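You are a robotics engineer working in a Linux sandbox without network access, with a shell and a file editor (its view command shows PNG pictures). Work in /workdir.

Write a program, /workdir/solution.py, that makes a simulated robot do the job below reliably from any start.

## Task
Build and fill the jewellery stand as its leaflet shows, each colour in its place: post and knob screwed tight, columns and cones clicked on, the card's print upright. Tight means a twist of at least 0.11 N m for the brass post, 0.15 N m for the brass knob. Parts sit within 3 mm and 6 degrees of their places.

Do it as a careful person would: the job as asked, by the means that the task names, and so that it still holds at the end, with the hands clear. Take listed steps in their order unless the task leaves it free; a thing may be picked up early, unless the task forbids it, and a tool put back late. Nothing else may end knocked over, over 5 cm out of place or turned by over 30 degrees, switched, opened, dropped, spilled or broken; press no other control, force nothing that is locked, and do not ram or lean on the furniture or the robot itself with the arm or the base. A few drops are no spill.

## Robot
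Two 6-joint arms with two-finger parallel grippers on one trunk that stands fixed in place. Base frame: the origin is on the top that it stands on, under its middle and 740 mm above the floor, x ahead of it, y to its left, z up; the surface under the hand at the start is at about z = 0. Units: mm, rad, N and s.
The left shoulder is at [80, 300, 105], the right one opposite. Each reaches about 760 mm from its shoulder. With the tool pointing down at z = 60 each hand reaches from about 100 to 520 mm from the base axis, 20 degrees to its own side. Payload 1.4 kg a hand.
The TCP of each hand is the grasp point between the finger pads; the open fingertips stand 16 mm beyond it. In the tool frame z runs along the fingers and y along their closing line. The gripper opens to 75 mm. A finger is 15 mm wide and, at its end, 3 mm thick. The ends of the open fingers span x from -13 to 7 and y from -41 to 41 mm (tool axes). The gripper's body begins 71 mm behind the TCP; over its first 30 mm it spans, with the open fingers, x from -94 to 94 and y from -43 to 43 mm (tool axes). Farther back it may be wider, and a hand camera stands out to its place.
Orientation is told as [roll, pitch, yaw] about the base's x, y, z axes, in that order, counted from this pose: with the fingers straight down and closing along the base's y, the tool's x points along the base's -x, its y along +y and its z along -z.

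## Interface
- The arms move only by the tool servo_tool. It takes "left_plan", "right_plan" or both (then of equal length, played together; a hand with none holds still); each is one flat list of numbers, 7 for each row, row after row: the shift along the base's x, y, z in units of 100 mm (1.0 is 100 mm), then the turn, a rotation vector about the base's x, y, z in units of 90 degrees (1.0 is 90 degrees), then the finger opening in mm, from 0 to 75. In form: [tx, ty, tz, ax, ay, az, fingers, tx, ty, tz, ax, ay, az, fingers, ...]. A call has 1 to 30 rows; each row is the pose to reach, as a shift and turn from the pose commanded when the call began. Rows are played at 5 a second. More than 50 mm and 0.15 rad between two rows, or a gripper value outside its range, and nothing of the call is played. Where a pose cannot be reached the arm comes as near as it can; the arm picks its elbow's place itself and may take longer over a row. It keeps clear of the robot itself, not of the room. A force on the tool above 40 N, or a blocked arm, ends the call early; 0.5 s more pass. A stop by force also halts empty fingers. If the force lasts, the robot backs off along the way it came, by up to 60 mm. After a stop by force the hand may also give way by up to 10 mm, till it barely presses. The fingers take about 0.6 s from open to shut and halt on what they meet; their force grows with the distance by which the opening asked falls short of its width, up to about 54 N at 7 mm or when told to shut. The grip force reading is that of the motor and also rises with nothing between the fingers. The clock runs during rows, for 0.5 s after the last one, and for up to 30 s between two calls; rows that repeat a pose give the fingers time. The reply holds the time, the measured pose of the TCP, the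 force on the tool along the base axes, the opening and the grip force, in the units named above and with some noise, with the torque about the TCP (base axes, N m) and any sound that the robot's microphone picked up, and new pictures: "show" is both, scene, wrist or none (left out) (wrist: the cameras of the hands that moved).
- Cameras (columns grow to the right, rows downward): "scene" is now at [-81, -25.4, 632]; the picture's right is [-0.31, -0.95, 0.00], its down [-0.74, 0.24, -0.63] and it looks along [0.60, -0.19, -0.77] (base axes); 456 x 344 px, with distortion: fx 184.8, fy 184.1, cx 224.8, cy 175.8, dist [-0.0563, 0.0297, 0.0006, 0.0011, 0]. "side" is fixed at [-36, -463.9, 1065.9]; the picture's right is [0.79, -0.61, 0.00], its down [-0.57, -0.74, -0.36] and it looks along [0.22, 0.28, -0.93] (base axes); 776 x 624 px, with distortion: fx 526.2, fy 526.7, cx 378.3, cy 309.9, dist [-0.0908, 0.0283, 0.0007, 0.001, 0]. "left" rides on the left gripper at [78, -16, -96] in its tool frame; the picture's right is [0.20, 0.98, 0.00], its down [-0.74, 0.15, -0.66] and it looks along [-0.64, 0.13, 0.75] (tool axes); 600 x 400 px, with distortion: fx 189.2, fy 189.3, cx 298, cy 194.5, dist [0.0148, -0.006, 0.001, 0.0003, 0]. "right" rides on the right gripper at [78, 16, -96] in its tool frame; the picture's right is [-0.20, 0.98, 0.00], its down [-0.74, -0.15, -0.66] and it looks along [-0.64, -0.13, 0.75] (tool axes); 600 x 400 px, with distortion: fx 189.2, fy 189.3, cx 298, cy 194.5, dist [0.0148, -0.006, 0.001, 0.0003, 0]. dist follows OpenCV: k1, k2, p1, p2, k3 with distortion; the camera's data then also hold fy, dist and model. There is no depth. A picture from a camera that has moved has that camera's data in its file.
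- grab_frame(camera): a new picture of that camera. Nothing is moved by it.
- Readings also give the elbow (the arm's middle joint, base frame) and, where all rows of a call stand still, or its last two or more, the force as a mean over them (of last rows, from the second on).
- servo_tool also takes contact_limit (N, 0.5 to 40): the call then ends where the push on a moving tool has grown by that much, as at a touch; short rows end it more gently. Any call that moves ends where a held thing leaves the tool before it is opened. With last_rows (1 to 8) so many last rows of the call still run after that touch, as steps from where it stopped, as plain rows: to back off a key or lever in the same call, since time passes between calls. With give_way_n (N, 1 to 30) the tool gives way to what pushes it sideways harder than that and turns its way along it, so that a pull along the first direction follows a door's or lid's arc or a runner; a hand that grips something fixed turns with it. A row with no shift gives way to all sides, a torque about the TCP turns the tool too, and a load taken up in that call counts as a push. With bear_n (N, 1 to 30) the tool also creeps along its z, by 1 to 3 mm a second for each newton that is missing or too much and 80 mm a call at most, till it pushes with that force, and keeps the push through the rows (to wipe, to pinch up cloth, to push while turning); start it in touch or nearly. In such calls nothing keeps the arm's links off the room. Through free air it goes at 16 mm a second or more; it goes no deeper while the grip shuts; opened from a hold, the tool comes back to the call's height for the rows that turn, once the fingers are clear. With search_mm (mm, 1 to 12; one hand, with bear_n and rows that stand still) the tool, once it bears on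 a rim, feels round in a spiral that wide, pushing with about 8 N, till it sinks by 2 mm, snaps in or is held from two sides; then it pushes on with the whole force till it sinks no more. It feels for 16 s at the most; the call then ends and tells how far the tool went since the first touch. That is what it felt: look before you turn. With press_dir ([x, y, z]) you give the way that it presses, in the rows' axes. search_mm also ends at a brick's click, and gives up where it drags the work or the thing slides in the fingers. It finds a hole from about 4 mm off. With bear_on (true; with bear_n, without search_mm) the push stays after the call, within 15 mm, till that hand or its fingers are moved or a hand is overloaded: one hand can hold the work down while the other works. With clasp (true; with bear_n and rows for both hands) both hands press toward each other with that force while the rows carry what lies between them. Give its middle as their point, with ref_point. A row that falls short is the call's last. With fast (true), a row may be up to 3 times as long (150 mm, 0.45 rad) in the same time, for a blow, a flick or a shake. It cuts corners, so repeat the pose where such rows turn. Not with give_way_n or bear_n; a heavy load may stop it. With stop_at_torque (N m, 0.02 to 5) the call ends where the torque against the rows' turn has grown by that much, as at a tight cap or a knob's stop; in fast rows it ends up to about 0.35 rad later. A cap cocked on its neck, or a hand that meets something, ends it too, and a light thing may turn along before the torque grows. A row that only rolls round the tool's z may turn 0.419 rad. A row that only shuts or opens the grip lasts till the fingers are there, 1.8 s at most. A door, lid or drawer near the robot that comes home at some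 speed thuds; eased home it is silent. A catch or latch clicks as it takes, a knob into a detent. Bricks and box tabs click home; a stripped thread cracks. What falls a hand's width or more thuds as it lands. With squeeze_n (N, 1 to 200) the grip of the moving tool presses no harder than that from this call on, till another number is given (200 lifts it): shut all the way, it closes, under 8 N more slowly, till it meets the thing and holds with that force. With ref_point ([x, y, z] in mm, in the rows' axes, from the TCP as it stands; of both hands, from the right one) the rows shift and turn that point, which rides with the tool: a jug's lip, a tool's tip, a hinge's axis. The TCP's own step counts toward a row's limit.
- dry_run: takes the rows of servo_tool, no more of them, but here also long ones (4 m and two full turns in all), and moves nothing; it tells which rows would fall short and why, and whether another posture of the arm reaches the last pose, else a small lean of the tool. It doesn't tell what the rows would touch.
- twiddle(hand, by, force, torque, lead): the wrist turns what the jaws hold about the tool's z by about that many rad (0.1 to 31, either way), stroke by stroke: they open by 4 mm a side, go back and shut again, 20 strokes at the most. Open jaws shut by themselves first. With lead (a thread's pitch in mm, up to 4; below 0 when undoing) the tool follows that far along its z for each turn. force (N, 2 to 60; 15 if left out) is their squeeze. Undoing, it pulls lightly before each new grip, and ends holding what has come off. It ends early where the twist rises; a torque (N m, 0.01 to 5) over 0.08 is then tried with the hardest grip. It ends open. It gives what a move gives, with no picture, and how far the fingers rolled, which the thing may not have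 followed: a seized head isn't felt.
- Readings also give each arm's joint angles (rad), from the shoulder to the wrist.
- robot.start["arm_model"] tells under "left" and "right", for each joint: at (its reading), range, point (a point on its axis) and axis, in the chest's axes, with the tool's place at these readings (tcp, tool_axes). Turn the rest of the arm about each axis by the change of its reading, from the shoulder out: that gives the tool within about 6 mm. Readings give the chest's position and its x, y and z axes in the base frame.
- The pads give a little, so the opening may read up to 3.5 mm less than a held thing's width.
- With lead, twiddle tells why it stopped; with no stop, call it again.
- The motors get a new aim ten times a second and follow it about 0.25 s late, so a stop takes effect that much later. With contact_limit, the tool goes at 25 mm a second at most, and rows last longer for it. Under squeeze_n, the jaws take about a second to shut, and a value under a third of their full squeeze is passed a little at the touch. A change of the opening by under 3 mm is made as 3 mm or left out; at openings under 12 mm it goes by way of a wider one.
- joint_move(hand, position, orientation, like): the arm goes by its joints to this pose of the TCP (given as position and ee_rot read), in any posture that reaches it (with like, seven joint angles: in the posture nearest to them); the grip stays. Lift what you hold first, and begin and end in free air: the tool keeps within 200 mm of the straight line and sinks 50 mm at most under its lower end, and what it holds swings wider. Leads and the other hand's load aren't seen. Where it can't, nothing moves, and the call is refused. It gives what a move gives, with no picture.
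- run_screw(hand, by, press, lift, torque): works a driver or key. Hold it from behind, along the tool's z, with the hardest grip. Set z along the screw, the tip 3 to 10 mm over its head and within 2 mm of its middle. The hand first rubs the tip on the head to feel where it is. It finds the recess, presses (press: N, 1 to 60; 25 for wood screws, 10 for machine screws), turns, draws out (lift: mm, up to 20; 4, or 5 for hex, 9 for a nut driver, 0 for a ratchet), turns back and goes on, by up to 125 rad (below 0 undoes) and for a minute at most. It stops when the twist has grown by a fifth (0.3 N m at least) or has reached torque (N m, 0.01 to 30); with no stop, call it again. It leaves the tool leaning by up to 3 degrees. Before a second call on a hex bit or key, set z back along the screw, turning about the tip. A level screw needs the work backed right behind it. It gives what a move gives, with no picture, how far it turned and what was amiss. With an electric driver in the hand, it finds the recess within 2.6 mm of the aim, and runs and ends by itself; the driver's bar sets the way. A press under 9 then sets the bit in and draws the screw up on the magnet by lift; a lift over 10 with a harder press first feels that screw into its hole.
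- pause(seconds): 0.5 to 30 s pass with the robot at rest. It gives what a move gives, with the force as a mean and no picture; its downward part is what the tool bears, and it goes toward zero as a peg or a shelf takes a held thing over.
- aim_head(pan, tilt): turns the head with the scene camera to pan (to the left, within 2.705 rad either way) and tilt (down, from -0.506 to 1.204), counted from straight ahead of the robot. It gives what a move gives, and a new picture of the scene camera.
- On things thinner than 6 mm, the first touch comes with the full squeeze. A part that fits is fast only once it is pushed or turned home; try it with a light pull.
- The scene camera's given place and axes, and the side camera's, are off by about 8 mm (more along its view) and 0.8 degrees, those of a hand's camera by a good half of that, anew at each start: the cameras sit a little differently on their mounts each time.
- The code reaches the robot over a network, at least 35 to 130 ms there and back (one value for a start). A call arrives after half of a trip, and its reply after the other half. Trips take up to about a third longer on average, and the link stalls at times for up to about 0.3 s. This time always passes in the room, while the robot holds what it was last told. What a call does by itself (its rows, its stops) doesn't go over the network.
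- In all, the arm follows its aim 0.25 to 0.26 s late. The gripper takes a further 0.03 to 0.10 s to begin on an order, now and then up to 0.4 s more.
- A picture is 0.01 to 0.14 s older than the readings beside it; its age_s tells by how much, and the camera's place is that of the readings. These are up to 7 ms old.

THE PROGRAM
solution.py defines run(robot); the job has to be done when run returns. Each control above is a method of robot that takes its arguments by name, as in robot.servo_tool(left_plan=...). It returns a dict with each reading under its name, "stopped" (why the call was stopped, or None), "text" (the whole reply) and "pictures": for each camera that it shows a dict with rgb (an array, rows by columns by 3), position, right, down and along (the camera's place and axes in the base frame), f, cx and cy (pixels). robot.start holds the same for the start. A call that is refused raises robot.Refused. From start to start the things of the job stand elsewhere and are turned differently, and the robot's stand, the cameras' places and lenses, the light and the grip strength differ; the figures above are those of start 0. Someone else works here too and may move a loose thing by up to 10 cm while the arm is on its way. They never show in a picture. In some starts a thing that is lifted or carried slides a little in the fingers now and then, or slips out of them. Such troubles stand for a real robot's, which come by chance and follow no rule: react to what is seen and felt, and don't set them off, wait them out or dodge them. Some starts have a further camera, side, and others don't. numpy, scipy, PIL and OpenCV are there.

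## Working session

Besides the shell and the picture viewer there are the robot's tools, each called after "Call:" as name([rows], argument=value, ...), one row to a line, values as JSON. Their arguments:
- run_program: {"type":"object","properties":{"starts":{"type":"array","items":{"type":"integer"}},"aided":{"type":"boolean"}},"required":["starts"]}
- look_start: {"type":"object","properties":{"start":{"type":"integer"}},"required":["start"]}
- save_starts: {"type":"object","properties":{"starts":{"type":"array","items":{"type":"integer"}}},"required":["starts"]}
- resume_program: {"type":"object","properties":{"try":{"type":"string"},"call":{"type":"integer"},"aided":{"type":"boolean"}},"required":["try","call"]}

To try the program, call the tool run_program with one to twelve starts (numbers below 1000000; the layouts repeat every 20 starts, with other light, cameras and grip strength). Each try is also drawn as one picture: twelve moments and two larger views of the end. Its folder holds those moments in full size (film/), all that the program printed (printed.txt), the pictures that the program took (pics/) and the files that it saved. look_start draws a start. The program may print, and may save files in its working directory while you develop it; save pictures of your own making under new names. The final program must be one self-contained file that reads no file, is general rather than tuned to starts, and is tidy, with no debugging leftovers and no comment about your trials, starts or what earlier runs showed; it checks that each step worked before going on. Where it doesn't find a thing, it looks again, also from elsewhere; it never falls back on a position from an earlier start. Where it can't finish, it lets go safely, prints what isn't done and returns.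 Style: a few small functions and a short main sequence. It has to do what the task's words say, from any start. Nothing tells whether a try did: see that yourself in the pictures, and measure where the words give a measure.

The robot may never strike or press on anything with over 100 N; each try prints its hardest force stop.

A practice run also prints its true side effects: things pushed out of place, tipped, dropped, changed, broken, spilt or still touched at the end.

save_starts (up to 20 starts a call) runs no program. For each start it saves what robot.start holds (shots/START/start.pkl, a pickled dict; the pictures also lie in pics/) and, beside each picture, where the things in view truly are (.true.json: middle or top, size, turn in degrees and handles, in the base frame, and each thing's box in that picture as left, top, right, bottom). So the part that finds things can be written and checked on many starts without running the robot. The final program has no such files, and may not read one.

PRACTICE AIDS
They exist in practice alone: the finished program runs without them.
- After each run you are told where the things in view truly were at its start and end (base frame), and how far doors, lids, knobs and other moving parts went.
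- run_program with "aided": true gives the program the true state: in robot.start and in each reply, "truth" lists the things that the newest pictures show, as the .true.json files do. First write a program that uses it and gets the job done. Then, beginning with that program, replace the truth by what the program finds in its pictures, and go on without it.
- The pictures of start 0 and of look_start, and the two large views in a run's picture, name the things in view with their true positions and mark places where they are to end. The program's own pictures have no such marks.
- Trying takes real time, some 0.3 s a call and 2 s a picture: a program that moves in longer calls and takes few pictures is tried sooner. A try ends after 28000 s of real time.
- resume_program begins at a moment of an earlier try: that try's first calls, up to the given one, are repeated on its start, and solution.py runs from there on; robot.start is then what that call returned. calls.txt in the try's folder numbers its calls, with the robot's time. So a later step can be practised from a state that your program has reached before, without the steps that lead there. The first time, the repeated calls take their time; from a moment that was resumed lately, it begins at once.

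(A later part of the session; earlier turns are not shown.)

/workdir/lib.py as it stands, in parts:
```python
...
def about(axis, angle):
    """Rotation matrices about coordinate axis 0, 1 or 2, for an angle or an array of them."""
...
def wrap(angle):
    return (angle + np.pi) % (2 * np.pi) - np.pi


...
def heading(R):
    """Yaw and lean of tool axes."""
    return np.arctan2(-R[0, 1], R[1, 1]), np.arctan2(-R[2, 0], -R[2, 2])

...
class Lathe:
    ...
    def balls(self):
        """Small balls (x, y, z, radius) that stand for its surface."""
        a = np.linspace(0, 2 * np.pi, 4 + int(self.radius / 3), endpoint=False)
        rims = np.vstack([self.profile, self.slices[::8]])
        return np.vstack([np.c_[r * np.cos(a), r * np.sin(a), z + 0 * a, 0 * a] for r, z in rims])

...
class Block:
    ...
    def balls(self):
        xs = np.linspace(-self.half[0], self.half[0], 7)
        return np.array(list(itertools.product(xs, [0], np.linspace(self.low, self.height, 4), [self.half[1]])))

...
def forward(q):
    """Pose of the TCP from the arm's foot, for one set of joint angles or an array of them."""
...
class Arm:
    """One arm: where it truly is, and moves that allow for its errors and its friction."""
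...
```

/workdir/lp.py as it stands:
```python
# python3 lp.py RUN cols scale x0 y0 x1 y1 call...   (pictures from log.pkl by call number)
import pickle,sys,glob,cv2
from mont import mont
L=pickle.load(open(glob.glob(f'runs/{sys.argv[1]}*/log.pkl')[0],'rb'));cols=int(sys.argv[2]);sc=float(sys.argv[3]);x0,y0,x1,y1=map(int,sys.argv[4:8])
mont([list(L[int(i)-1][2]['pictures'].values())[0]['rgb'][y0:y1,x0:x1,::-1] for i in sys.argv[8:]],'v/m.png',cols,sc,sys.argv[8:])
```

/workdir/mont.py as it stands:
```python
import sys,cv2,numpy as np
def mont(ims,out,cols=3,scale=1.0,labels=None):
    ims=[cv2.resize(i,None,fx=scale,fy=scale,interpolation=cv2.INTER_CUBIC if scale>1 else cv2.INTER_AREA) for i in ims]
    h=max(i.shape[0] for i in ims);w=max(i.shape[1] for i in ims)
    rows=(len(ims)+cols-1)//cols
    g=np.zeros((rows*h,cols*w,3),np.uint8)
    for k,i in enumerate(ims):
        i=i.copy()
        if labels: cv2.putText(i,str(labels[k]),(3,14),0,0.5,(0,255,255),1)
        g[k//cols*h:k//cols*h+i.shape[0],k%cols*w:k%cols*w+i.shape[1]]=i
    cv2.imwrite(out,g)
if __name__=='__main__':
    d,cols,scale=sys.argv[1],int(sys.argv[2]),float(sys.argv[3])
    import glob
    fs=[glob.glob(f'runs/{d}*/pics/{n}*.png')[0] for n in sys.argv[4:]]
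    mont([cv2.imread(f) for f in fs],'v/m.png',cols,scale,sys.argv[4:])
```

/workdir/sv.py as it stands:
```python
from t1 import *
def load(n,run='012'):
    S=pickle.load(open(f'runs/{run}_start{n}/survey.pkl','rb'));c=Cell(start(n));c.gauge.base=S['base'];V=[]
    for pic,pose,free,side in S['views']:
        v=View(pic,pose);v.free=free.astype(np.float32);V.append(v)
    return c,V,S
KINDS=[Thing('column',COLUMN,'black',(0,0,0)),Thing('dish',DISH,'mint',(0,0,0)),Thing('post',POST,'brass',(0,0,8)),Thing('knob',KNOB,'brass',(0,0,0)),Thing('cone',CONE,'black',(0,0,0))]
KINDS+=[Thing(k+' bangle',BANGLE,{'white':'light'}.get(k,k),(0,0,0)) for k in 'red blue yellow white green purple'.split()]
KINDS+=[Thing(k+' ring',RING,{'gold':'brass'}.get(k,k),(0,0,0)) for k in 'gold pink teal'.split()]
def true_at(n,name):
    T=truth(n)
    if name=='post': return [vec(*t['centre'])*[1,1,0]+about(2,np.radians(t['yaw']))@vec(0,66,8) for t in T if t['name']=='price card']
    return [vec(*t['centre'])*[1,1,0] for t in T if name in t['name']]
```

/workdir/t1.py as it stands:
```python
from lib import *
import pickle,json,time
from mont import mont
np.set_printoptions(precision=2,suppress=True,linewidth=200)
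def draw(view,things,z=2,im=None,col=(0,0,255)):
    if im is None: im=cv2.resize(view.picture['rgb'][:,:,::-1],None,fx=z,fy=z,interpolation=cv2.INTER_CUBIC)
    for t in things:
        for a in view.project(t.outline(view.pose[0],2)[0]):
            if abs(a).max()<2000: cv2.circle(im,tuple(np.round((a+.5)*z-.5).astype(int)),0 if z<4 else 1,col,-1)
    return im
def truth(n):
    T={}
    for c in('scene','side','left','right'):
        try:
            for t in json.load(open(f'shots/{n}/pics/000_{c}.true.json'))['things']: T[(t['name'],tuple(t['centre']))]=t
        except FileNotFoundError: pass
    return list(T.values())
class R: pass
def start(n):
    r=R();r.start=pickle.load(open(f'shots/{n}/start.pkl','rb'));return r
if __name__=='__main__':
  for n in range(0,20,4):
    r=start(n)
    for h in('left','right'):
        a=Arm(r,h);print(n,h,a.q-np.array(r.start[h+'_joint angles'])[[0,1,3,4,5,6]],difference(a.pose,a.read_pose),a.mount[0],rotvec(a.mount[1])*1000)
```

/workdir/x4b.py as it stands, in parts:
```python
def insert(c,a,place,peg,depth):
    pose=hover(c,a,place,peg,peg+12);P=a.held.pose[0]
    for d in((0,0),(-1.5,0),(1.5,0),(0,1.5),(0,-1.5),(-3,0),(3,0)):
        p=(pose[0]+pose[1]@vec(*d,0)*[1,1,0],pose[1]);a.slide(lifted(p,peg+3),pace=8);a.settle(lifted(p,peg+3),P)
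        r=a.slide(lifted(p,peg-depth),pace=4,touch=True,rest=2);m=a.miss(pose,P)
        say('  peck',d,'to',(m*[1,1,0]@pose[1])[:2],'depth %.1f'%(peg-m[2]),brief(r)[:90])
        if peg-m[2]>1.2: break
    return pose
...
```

```bash
cd /workdir; cat > /tmp/a.py <<'EOF'
import sys;sys.path.insert(0,'/workdir')
from t1 import *
import re
from scipy.optimize import minimize
D=pickle.load(open('runs/013_start10/dry.pkl','rb'));a=Arm(start(10),'right');a.opening=40;B=a.balls()
ok,bad=[],[]
for path,r in D:
    m=re.search(r'row (\d+)',r['text']) if 'short' in r['text'] else None
    if m: k=int(m.group(1))-1;bad.append(path[k]);ok.append(path[k-1])
    else: ok.append(path[-1])
ok,bad=np.array(ok),np.array(bad)
def gaps(q,p):
    P,R=forward(q);C=P[:,None]+B[:,:3]@R.transpose(0,2,1);C=np.einsum('nij,nbi->nbj',about(2,q[:,0]),C)
    u=np.c_[np.sin(q[:,1]),0*q[:,1],np.cos(q[:,1])][:,None];d=C-[20,0,105];t=np.clip((d*u).sum(-1),0,264)
    g1=np.linalg.norm(d-t[...,None]*u,axis=-1)-p[0]-B[:,3]
    g2=np.hypot(np.maximum(np.hypot(C[...,0],C[...,1])-p[1],0),np.maximum(C[...,2]-p[2],0))-B[:,3]
    return np.stack([g1,g2],-1)
def cost(p): return np.maximum(-gaps(ok,p).min((1,2)),0).__pow__(2).sum()+np.maximum(gaps(bad,p).min((1,2)),0).__pow__(2).sum()
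r=minimize(cost,[35,48,100],method='Nelder-Mead');print(r.x,r.fun)
for p in (r.x,):
    G=gaps(bad,p);g=G.min((1,2));w=G.reshape(len(G),-1).argmin(1)
    for k in np.unique(w): print('ball',B[k//2],'link',k%2,(w==k).sum(),np.percentile(g[w==k],[0,50,100]))
    print('ok',np.percentile(gaps(ok,p).min((1,2)),[0,5,25,50]))
    for i in np.argsort(-g)[:8]: print(g[i],bad[i],forward(bad[i])[0])
EOF
python3 /tmp/a.py
```

```text
[47.74 51.81 77.91] 39692.81829112479
ball [-44. -40. -88.  20.] link 0 1 [8.35 8.35 8.35]
ball [-44.  40. -88.  20.] link 0 1 [7.62 7.62 7.62]
ball [-13. -40. -88.  20.] link 0 15 [ 3.65 13.71 34.58]
ball [-13.  40. -88.  20.] link 0 13 [ 6.19 15.39 33.6 ]
ball [  78.     15.97 -103.     25.  ] link 0 89 [-25.68 -12.03  46.82]
ball [  5.62 -21.38  14.     1.38] link 0 5 [-1.95  9.    9.83]
ball [ 5.04 21.96  5.    1.96] link 0 1 [1.35 1.35 1.35]
ball [  5.04 -21.96   5.     1.96] link 0 2 [3.32 5.28 7.23]
ball [  4.33 -22.67  -6.     2.67] link 0 5 [-4.17  1.83 14.  ]
ball [-4.89 22.67 -6.    2.67] link 0 1 [16.75 16.75 16.75]
ball [  3.12  23.88 -18.     3.88] link 0 1 [5.51 5.51 5.51]
ball [  3.12 -23.88 -18.     3.88] link 0 4 [-1.53  4.06  8.54]
ball [ -0.02  27.02 -33.     7.02] link 0 6 [ 6.73 11.84 15.95]
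ball [ -0.02 -27.02 -33.     7.02] link 0 5 [-8.05  9.65 17.52]
ball [-14.44  27.02 -33.     7.02] link 0 1 [15.26 15.26 15.26]
ball [-28.86 -27.02 -33.     7.02] link 0 1 [14.18 14.18 14.18]
ball [-43.28  27.02 -33.     7.02] link 0 1 [12.3 12.3 12.3]
ball [ -3.58  30.58 -50.    10.58] link 0 2 [13.16 14.85 16.54]
ball [ -3.58 -30.58 -50.    10.58] link 0 10 [ 7.37 12.5  15.65]
ok [-23.58 -20.36  -7.31   8.45]
46.81996724318692 [-1.92 -0.01  2.37  1.1  -0.33  0.48] [  25.21 -142.64   35.7 ]
45.90605358262914 [-1.5  -0.08  2.38  1.1  -0.26  0.51] [  72.01 -120.5    38.03]
34.57815675135788 [-1.69 -0.4   2.48  1.    0.08  0.91] [   2.79 -150.64   37.86]
33.59923510262563 [ 1.53 -0.35  2.38  1.21  0.15 -0.87] [ 63.24 121.71  69.03]
30.61982006002914 [ 1.63 -0.1   2.37  1.11  0.25 -0.64] [ 58.66 135.7   43.58]
27.790552542417828 [-1.63 -0.5   2.44  1.17 -0.34 -1.42] [   6.44 -147.01   59.63]
27.68613609515475 [-1.19 -0.53  2.42  1.16  0.14  1.  ] [  62.68 -120.34   66.58]
27.31971203669015 [-1.43 -0.5   2.42  1.2  -0.27 -1.27] [  22.71 -135.72   64.86]
```

```bash
cd /workdir; cat >> /tmp/a.py <<'EOF'
print('---')
def desc(q):
    P,R=forward(q);b=np.arctan2(P[1],P[0]);y,l=heading(R);return 'r%3d z%3d b%5.2f turn%5.2f lean%5.2f'%(np.hypot(P[0],P[1]),P[2],b,wrap(y-b),l)
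X=[q for q in ok if np.hypot(*forward(q)[0][:2])<118 and forward(q)[0][2]<80]
for q in sorted(X,key=lambda q:np.hypot(*forward(q)[0][:2])): print(desc(q),'end' if any((q==p[-1]).all() for p,_ in D) else '')
print('far failures')
for q in sorted(bad,key=lambda q:-np.hypot(*forward(q)[0][:2]))[:14]: print(desc(q))
EOF
python3 /tmp/a.py | sed -n '/---/,$p'
```

```text
---
r 76 z 30 b 0.80 turn-0.63 lean-0.22 
r 79 z 64 b 0.30 turn-0.62 lean-0.40 
r 85 z 69 b 0.10 turn 0.40 lean-0.67 end
r 90 z 75 b-0.65 turn-0.31 lean-0.37 
r 93 z 79 b-1.33 turn 0.31 lean-0.50 
r 93 z 62 b-0.72 turn 0.49 lean-0.56 
r 97 z 42 b-0.48 turn-0.58 lean-0.45 end
r 98 z 40 b 0.75 turn-0.92 lean-0.65 end
r 98 z 71 b 0.92 turn-0.97 lean-0.53 end
r 98 z 75 b 0.53 turn 1.11 lean-0.58 
r 99 z 51 b-0.55 turn-0.72 lean-0.21 
r 99 z 77 b-0.45 turn 0.22 lean-0.41 
r101 z 20 b 0.66 turn-1.11 lean-0.47 end
r104 z 69 b-0.52 turn 0.86 lean-0.13 
r104 z 30 b-0.35 turn-0.37 lean-0.70 end
r104 z 50 b-0.16 turn-0.17 lean-0.65 end
r105 z 37 b 0.69 turn-0.46 lean-0.38 end
r106 z 60 b-0.24 turn 0.84 lean 0.03 
r106 z 74 b-0.53 turn 0.51 lean-0.62 end
r107 z 72 b 0.29 turn-1.05 lean-0.25 
r107 z 77 b-0.52 turn-0.58 lean 0.00 end
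r108 z 74 b 0.08 turn 1.08 lean-0.34 
r108 z 71 b 0.87 turn-0.98 lean-0.62 end
r109 z 57 b-0.71 turn 0.94 lean-0.05 end
r109 z 30 b-0.91 turn 0.70 lean-0.51 
r110 z 71 b-0.34 turn-0.88 lean 0.04 
r110 z 67 b 0.50 turn 0.57 lean-0.31 
r111 z 54 b 0.69 turn 0.87 lean-0.17 end
r111 z 66 b-0.12 turn-0.93 lean 0.08 
r114 z 75 b 0.48 turn 0.82 lean 0.22 
r114 z 70 b-0.20 turn 0.94 lean 0.06 
r114 z 79 b-0.17 turn-0.09 lean-0.03 
r115 z 57 b-0.05 turn 1.08 lean-0.18 
r116 z 57 b-1.33 turn 0.74 lean 0.19 
r116 z 63 b-0.78 turn-0.80 lean-0.49 
r117 z 72 b 0.06 turn 1.00 lean 0.03 
r117 z 49 b-0.33 turn-1.43 lean-0.49 end
far failures
r164 z 45 b 0.11 turn 0.00 lean 0.13
r163 z 85 b 0.10 turn 0.07 lean 0.27
r160 z 83 b-1.38 turn 0.38 lean 0.30
r157 z 68 b 0.15 turn 0.23 lean 0.13
r154 z 82 b-1.24 turn 0.22 lean 0.18
r152 z 42 b-0.97 turn-1.72 lean-0.29
r152 z 48 b-0.97 turn 0.23 lean-0.03
r151 z 62 b 0.73 turn 0.15 lean 0.04
r150 z 37 b-1.55 turn-1.05 lean 0.11
r149 z 22 b 1.13 turn 1.43 lean 0.37
r147 z 43 b 1.16 turn 1.14 lean-0.34
r147 z 59 b-1.53 turn 1.33 lean 0.34
r144 z 35 b-1.40 turn-1.08 lean-0.43
r142 z 49 b 0.37 turn 1.81 lean-0.61
```

```bash
cd /workdir
python3 - <<'EOF'
import pickle
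for run in('011_start7','011_start4'):
    L=pickle.load(open(f'runs/{run}/log.pkl','rb'))
    print([(i,round(r['right_position'][2]),r['right_grip_width']) for i,(n,k,r) in enumerate(L,1) if r.get('pictures') and 125<i<165])
EOF
```

```text
[(127, 124, 49.7), (128, 48, 22.0), (129, 38, 22.0), (133, 23, 5.8), (134, 48, 4.7), (135, 160, 4.7), (136, 155, 4.7), (142, 163, 21.6), (143, 57, 44.6), (144, 51, 44.6), (151, 26, 24.5), (152, 53, 24.5), (153, 157, 24.5), (154, 153, 24.5)]
[(126, 50, 4.5), (127, 161, 4.5), (128, 155, 4.5), (139, 167, 22.3), (140, 59, 45.4), (141, 50, 45.4), (145, 33, 22.8), (146, 52, 0.0), (147, 67, 0.0), (149, 166, 0.0), (160, 170, 45.3), (161, 171, 45.3)]
```

```bash
cd /workdir; python3 lp.py 011_start7 4 1.45 160 20 440 260 128 133 135 136 143 151 153 154; sed -n '/pick knob/,$p' runs/011_start4/dbg.txt | head -12 | cut -c1-200
```

```text
pick knob yaw -0.79 lean 0.00 cost 107.6
  locate knob [22] [5] [ 8.3 16.  -0.1 -0.1  0.  -0. ]
  locate knob [59] [7] [ 0.5 -1.1  0.2  0.1  0.1  0. ]
  settled 2 [-0.5 -0.1  0.5] [ 1.8 -3.9 -2.4 -2.4 -2.9  0.9]
  down [-1.7  1.3  5. ]
  shut t316 F[1.2, -1.8, 9.0] M[0.24, -0.05, -0.56] w22.8 f51 | None | 
  locate knob [8] [0] [0. 0. 0. 0. 0. 0.]
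  held [-1.6  2.6 31.7]
  up t318 F[2.2, -2.4, -3.7] M[-0.02, 0.0, -0.04] w0.0 f30 | None | 
  inhand [54] [3] [-0.   0.2 -0.1 -3.6 -1.2 -0.1] foot [-0.   0.3 -0.1]
put knob yaw 1.31 cost 1.6
  base [130 100   0  56   0   0   0   0  70   0] [96 74  0 56  0  0  0  0  0  0] [-3.6  0.8 -0.8 -1.7 11.2  7.1] True
```

View /workdir/v/m.png

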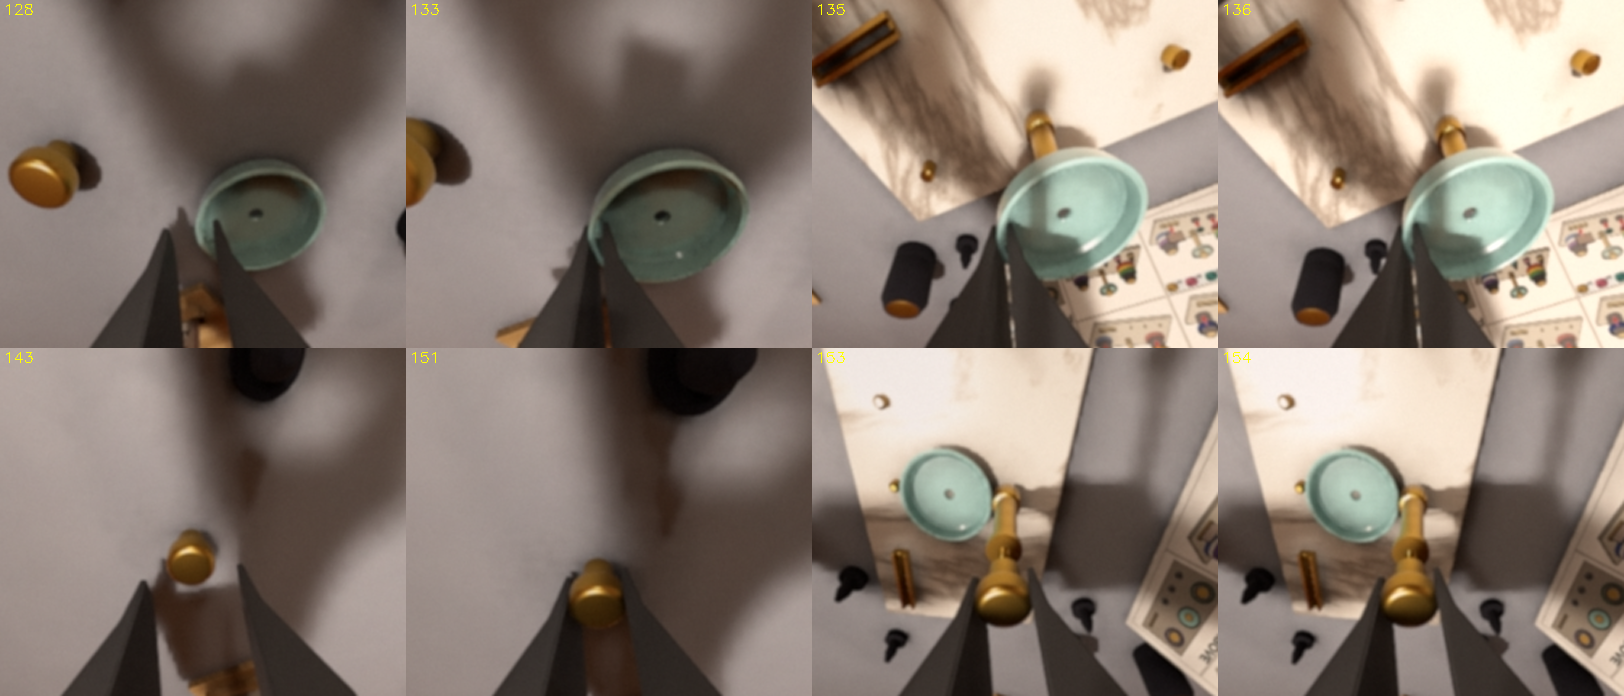

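```bash
cd /workdir; for r in 011_start7 011_start9 011_start6; do echo $r; grep "twist\|stroke" runs/$r/dbg.txt | grep -B1 "twist" | cut -c1-175 | sed 's/np.float64//g' | head -24; done; grep height runs/011_start9/dbg.txt | awk '{printf "%s ", $0}' | sed 's/height//g;s/  */ /g' | cut -c1-900
```

```text
011_start7
stroke 8 [(4, -0.16, 12.5, (-0.3))] [ 0.3 -1.  -0.3] t264 F[0.8, 1.3, 1.2] M[-0.01, -0.09, -0.16] w21.2 f12 | stopped in row 5 (right hand): the torque grew by the a
  twist 0.1 turned -6 [ 0.6 -3.3  2.1 -7.5 -0.1 10.5] t268 F[0.0, 0.6, 0.2] M[0.02, 0.02, 0.07] w20.9 f49 | None | 
  twist 0.2 turned -4 [-0.6 -2.9  1.2 -7.  -0.5 18.5] t270 F[0.4, -0.8, -0.3] M[0.03, 0.03, 0.17] w20.9 f49 | None | 
  twist 0.3 turned -2 [-1.5 -3.9  2.5 -8.1 -2.9 28.8] t271 F[0.5, 0.1, 0.7] M[0.07, 0.06, 0.27] w20.9 f49 | None | 
  twist 0.4 turned -1 [-1.  -2.9  1.7 -7.2 -0.9 41.6] t273 F[0.6, -1.6, -0.4] M[0.04, 0.02, 0.37] w20.9 f49 | None | 
  twist 0.5 turned 0 [-3.9 -3.5  2.3 -7.6 -2.2 48.9] t274 F[1.1, -0.7, 0.0] M[0.04, 0.07, 0.4] w20.9 f49 | None | 
  twist 0.6 turned 3 [-4.7 -2.6  1.2 -6.5 -3.2 58.3] t276 F[1.7, 0.1, -0.1] M[0.06, 0.1, 0.44] w20.9 f48 | None | 
  twist 0.8 turned 33 [-7.9 -2.9  1.1 -1.9 -6.8 50.4] t277 F[1.6, -0.3, 1.2] M[0.07, 0.17, 0.46] w20.9 f49 | None | 
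  twist 1 turned 86 [-9.5 -4.1  3.4 -0.2 -5.9 48.4] t278 F[1.6, 0.2, 0.3] M[0.03, 0.19, 0.38] w20.9 f49 | None | 
  twist 1.2 turned 164 [-11.6  -3.6   2.5   5.2  -9.3  43.8] t280 F[0.9, 0.6, 0.1] M[0.0, 0.15, 0.31] w20.9 f49 | None | 
  twist 1.5 turned 256 [-11.3  -3.5   2.9   6.2  -7.2  65. ] t281 F[0.5, 0.1, 0.2] M[0.02, 0.19, 0.52] w20.9 f49 | None | 
  twist 1.8 turned 360 [-14.2  -2.3   2.9   7.7  -4.2  82.9] t283 F[0.8, 0.4, 0.9] M[-0.01, 0.2, 0.66] w20.9 f49 | None | 
011_start9
stroke 8 [(-1, -0.14, 15.1, (-1.2))] [-0.5 -0.9 -1.2] t252 F[1.0, 0.9, 0.5] M[-0.02, -0.06, -0.14] w21.1 f15 | stopped in row 4 (right hand): the torque grew by the 
  twist 0.1 turned -1 [ 0.3 -7.2  5.3 -4.   6.4  9.3] t257 F[2.2, 1.2, 0.3] M[0.02, -0.01, 0.04] w20.7 f56 | None | 
  twist 0.2 turned 0 [-0.6 -7.1  5.2 -4.1  5.9 17.6] t258 F[1.1, 0.1, 0.3] M[0.01, 0.04, 0.08] w20.7 f56 | None | 
  twist 0.3 turned 1 [-0.8 -7.1  5.2 -4.   5.2 29.6] t260 F[2.1, -0.2, 0.8] M[0.04, 0.05, 0.2] w20.7 f55 | None | 
  twist 0.4 turned 3 [-2.7 -7.3  5.4 -4.1  4.7 37.9] t261 F[0.4, -0.4, 0.5] M[0.05, 0.05, 0.32] w20.7 f55 | None | 
  twist 0.5 turned 5 [-4.4 -7.1  5.2 -4.1  4.2 47.5] t263 F[1.0, 0.0, 0.6] M[0.04, 0.06, 0.4] w20.7 f55 | None | 
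  twist 0.6 turned 6 [-5.8 -7.6  5.8 -4.2  3.6 57.3] t264 F[0.3, -1.2, 0.0] M[0.02, 0.06, 0.47] w20.7 f56 | None | 
  twist 0.8 turned 22 [-8.  -6.7  5.6 -3.4  0.5 63.6] t265 F[-0.7, -0.2, -1.0] M[0.02, 0.07, 0.52] w20.7 f56 | None | 
  twist 1 turned 60 [-9.7 -6.6  4.9  1.6 -1.4 62.6] t267 F[1.3, -0.7, -0.3] M[-0.01, 0.23, 0.48] w20.7 f56 | None | 
  twist 1.2 turned 125 [-11.9  -7.5   5.6   6.8   0.3  55.4] t268 F[1.1, 1.6, 0.8] M[-0.07, 0.16, 0.47] w20.9 f56 | None | 
  twist 1.5 turned 222 [-12.   -6.6   5.5  12.5   0.8  57.4] t270 F[1.9, 1.8, 0.5] M[0.05, 0.26, 0.41] w20.9 f57 | None | 
  twist 1.8 turned 327 [-12.4  -5.7   4.1  12.5   1.4  82.5] t271 F[2.5, 0.1, 1.0] M[0.02, 0.24, 0.64] w20.9 f56 | None | 
--
stroke 11 [(-1, -0.14, 13.6, (-0.6))] [-0.3  0.  -0.6] t599 F[0.8, 1.7, 2.1] M[-0.05, -0.04, -0.14] w24.9 f14 | stopped in row 6 (right hand): the torque grew by the
  twist 0.1 turned -2 [-5.2  0.7 -6.3  1.1 -0.4  6.8] t603 F[-1.9, 0.8, 0.7] M[-0.02, -0.06, 0.0] w24.4 f56 | None | 
  twist 0.2 turned -1 [-5.7  2.5 -8.3  3.2  0.3 15.6] t605 F[-2.1, 0.6, -0.2] M[-0.05, -0.03, 0.06] w24.4 f56 | None | 
  twist 0.3 turned 3 [-7.6 -0.2 -5.3  0.8 -1.3 22.8] t606 F[-2.4, 0.5, 0.7] M[-0.09, -0.08, 0.17] w24.4 f56 | None | 
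  twist 0.4 turned 10 [-9.  -0.4 -4.9  1.4 -2.2 29.7] t608 F[-1.3, 0.0, 0.3] M[0.0, 0.01, 0.28] w24.4 f56 | None | 
  twist 0.5 turned 19 [-10.3   1.4  -6.7   2.1  -3.2  36.6] t609 F[-2.6, -0.9, 0.7] M[-0.06, 0.07, 0.27] w24.4 f56 | None | 
  twist 0.6 turned 40 [-10.1  -0.8  -4.8   2.1  -3.2  37.1] t610 F[-1.3, 0.4, -0.1] M[-0.05, 0.27, 0.24] w24.4 f56 | None | 
  twist 0.8 turned 76 [-10.    2.6  -7.5   8.3  -1.5  45.1] t612 F[-0.8, -0.2, 1.1] M[-0.03, 0.36, 0.27] w24.4 f56 | None | 
  twist 1 turned 83 [-15.5  -1.2  -4.2   1.2  -3.5  89.6] t613 F[-0.4, 0.0, 1.1] M[-0.01, 0.21, 0.77] w24.4 f56 | None | 
  twist 1.2 turned 89 [-18.7   2.   -7.8   3.9  -4.8 111. ] t615 F[-1.0, -0.7, -0.4] M[0.0, 0.13, 0.98] w24.4 f56 | None | 
  twist 1.5 turned 121 [-20.1   0.8  -5.8   5.9  -5.1 117.4] t616 F[0.5, 0.3, -0.4] M[0.0, 0.11, 1.02] w24.4 f56 | None | 
011_start6
 [-0.3 40.2 22.2] [136] [162] [-0.5 40.2 21.6] [136] [163] [-0.5 40.4 21. ] [135] [163] [-0.4 40.3 20.5] [135] [163] [-0.3 40.3 20. ] [135] [166] [-0.4 40.3 19.6] [142] [166] [-0.4 40.4 19. ] [140] [165] [-0.3 40.4 18.5] [137] [164] [-0.4 40.5 18.1] [133] [165] [ 0. 40.2 18.6] [134] [166] [ -0. 40.1 118.1] [69] [73] [ -0. 40.2 117.8] [79] [79] [ -0. 40.2 117.5] [70] [70] [ 0.1 40.1 116.8] [78] [78] [ 0.1 40.2 116.3] [78] [78] [ -0.1 40.2 115.7] [70] [70] [ 0.1 40.1 115.3] [78] [78] [ -0. 40.1 114.7] [78] [78] [ 0. 40.2 114.2] [69] [69] [ 0.1 40.2 113.4] [78] [78] [ -0. 40.2 112.7] [76] [76] [ -0. 40.2 112.6] [71] [71] [ -0.5 40. 111.3] [53] [74] 
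```

```bash
cd /workdir; df -h . /tmp | cat; du -sh runs; free -g | head -2; ls runs/011_start7/pics | head -4; cat runs/011_start7/pics/$(ls runs/011_start7/pics | grep json | head -1) | head -c 700; grep -h "peck" runs/011_start{7,9,6,4}/dbg.txt | cut -c1-60 | tr '\n' ';'; grep -A8 "pick card" runs/010_start*/dbg.txt | cut -c1-150 | head -30; grep -h -B1 "stands" runs/010_start*/dbg.txt | grep -A1 card | cut -c1-150
```

```text
Filesystem      Size  Used Avail Use% Mounted on
/dev/vda        252G  2.8G   79G   4% /
/dev/vda        252G  2.8G   79G   4% /
1.1G	runs
               total        used        free      shared  buff/cache   available
Mem:               3           0           3           0           0           3
000_left.json
000_left.png
000_right.json
000_right.png
{"position": [320.7, 278.7, 212.2], "right": [-0.2061, 0.9785, -0.0093], "down": [0.7431, 0.1628, 0.6491], "along": [0.6367, 0.1269, -0.7606], "f": 189.2, "cx": 298.0, "cy": 194.5, "fy": 189.3, "dist": [0.0148, -0.006, 0.001, 0.0003, 0], "model": "radial", "age_s": 0.107}  peck (0, 0) to [-1.5 -0.6] depth 6.5 t46 F[-0.4, -0.1, 1.5;  peck (0, 0) to [ 0.7 -0.6] depth 2.2 t308 F[3.5, 0.0, 4.0];  peck (0, 0) to [ 0.6 -2.5] depth 0.0 t341 F[3.7, 0.0, 6.0];  peck (-1.5, 0) to [-0.8 -0.2] depth 5.1 t344 F[3.0, -2.1, ;  peck (0, 0) to [-1.4 -1.4] depth 6.4 t46 F[0.2, 0.6, 1.2] ;  peck (0, 0) to [-1.9 -0.6] depth 4.6 t299 F[-1.3, 0.7, 0.9;  peck (0, 0) to [-0.4  0.7] depth 5.0 t328 F[4.2, 0.2, 2.2];  peck (0, 0) to [-0.   1.5] depth 6.4 t46 F[-1.5, -0.3, 0.1;  peck (0, 0) to [-1.3  1.4] depth 2.0 t302 F[5.1, -0.6, 3.8;  peck (0, 0) to [1.3 1.1] depth 5.1 t334 F[3.1, 2.6, 1.5] M;grep: runs/010_start*/dbg.txt: No such file or directory
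grep: runs/010_start*/dbg.txt: No such file or directory
```

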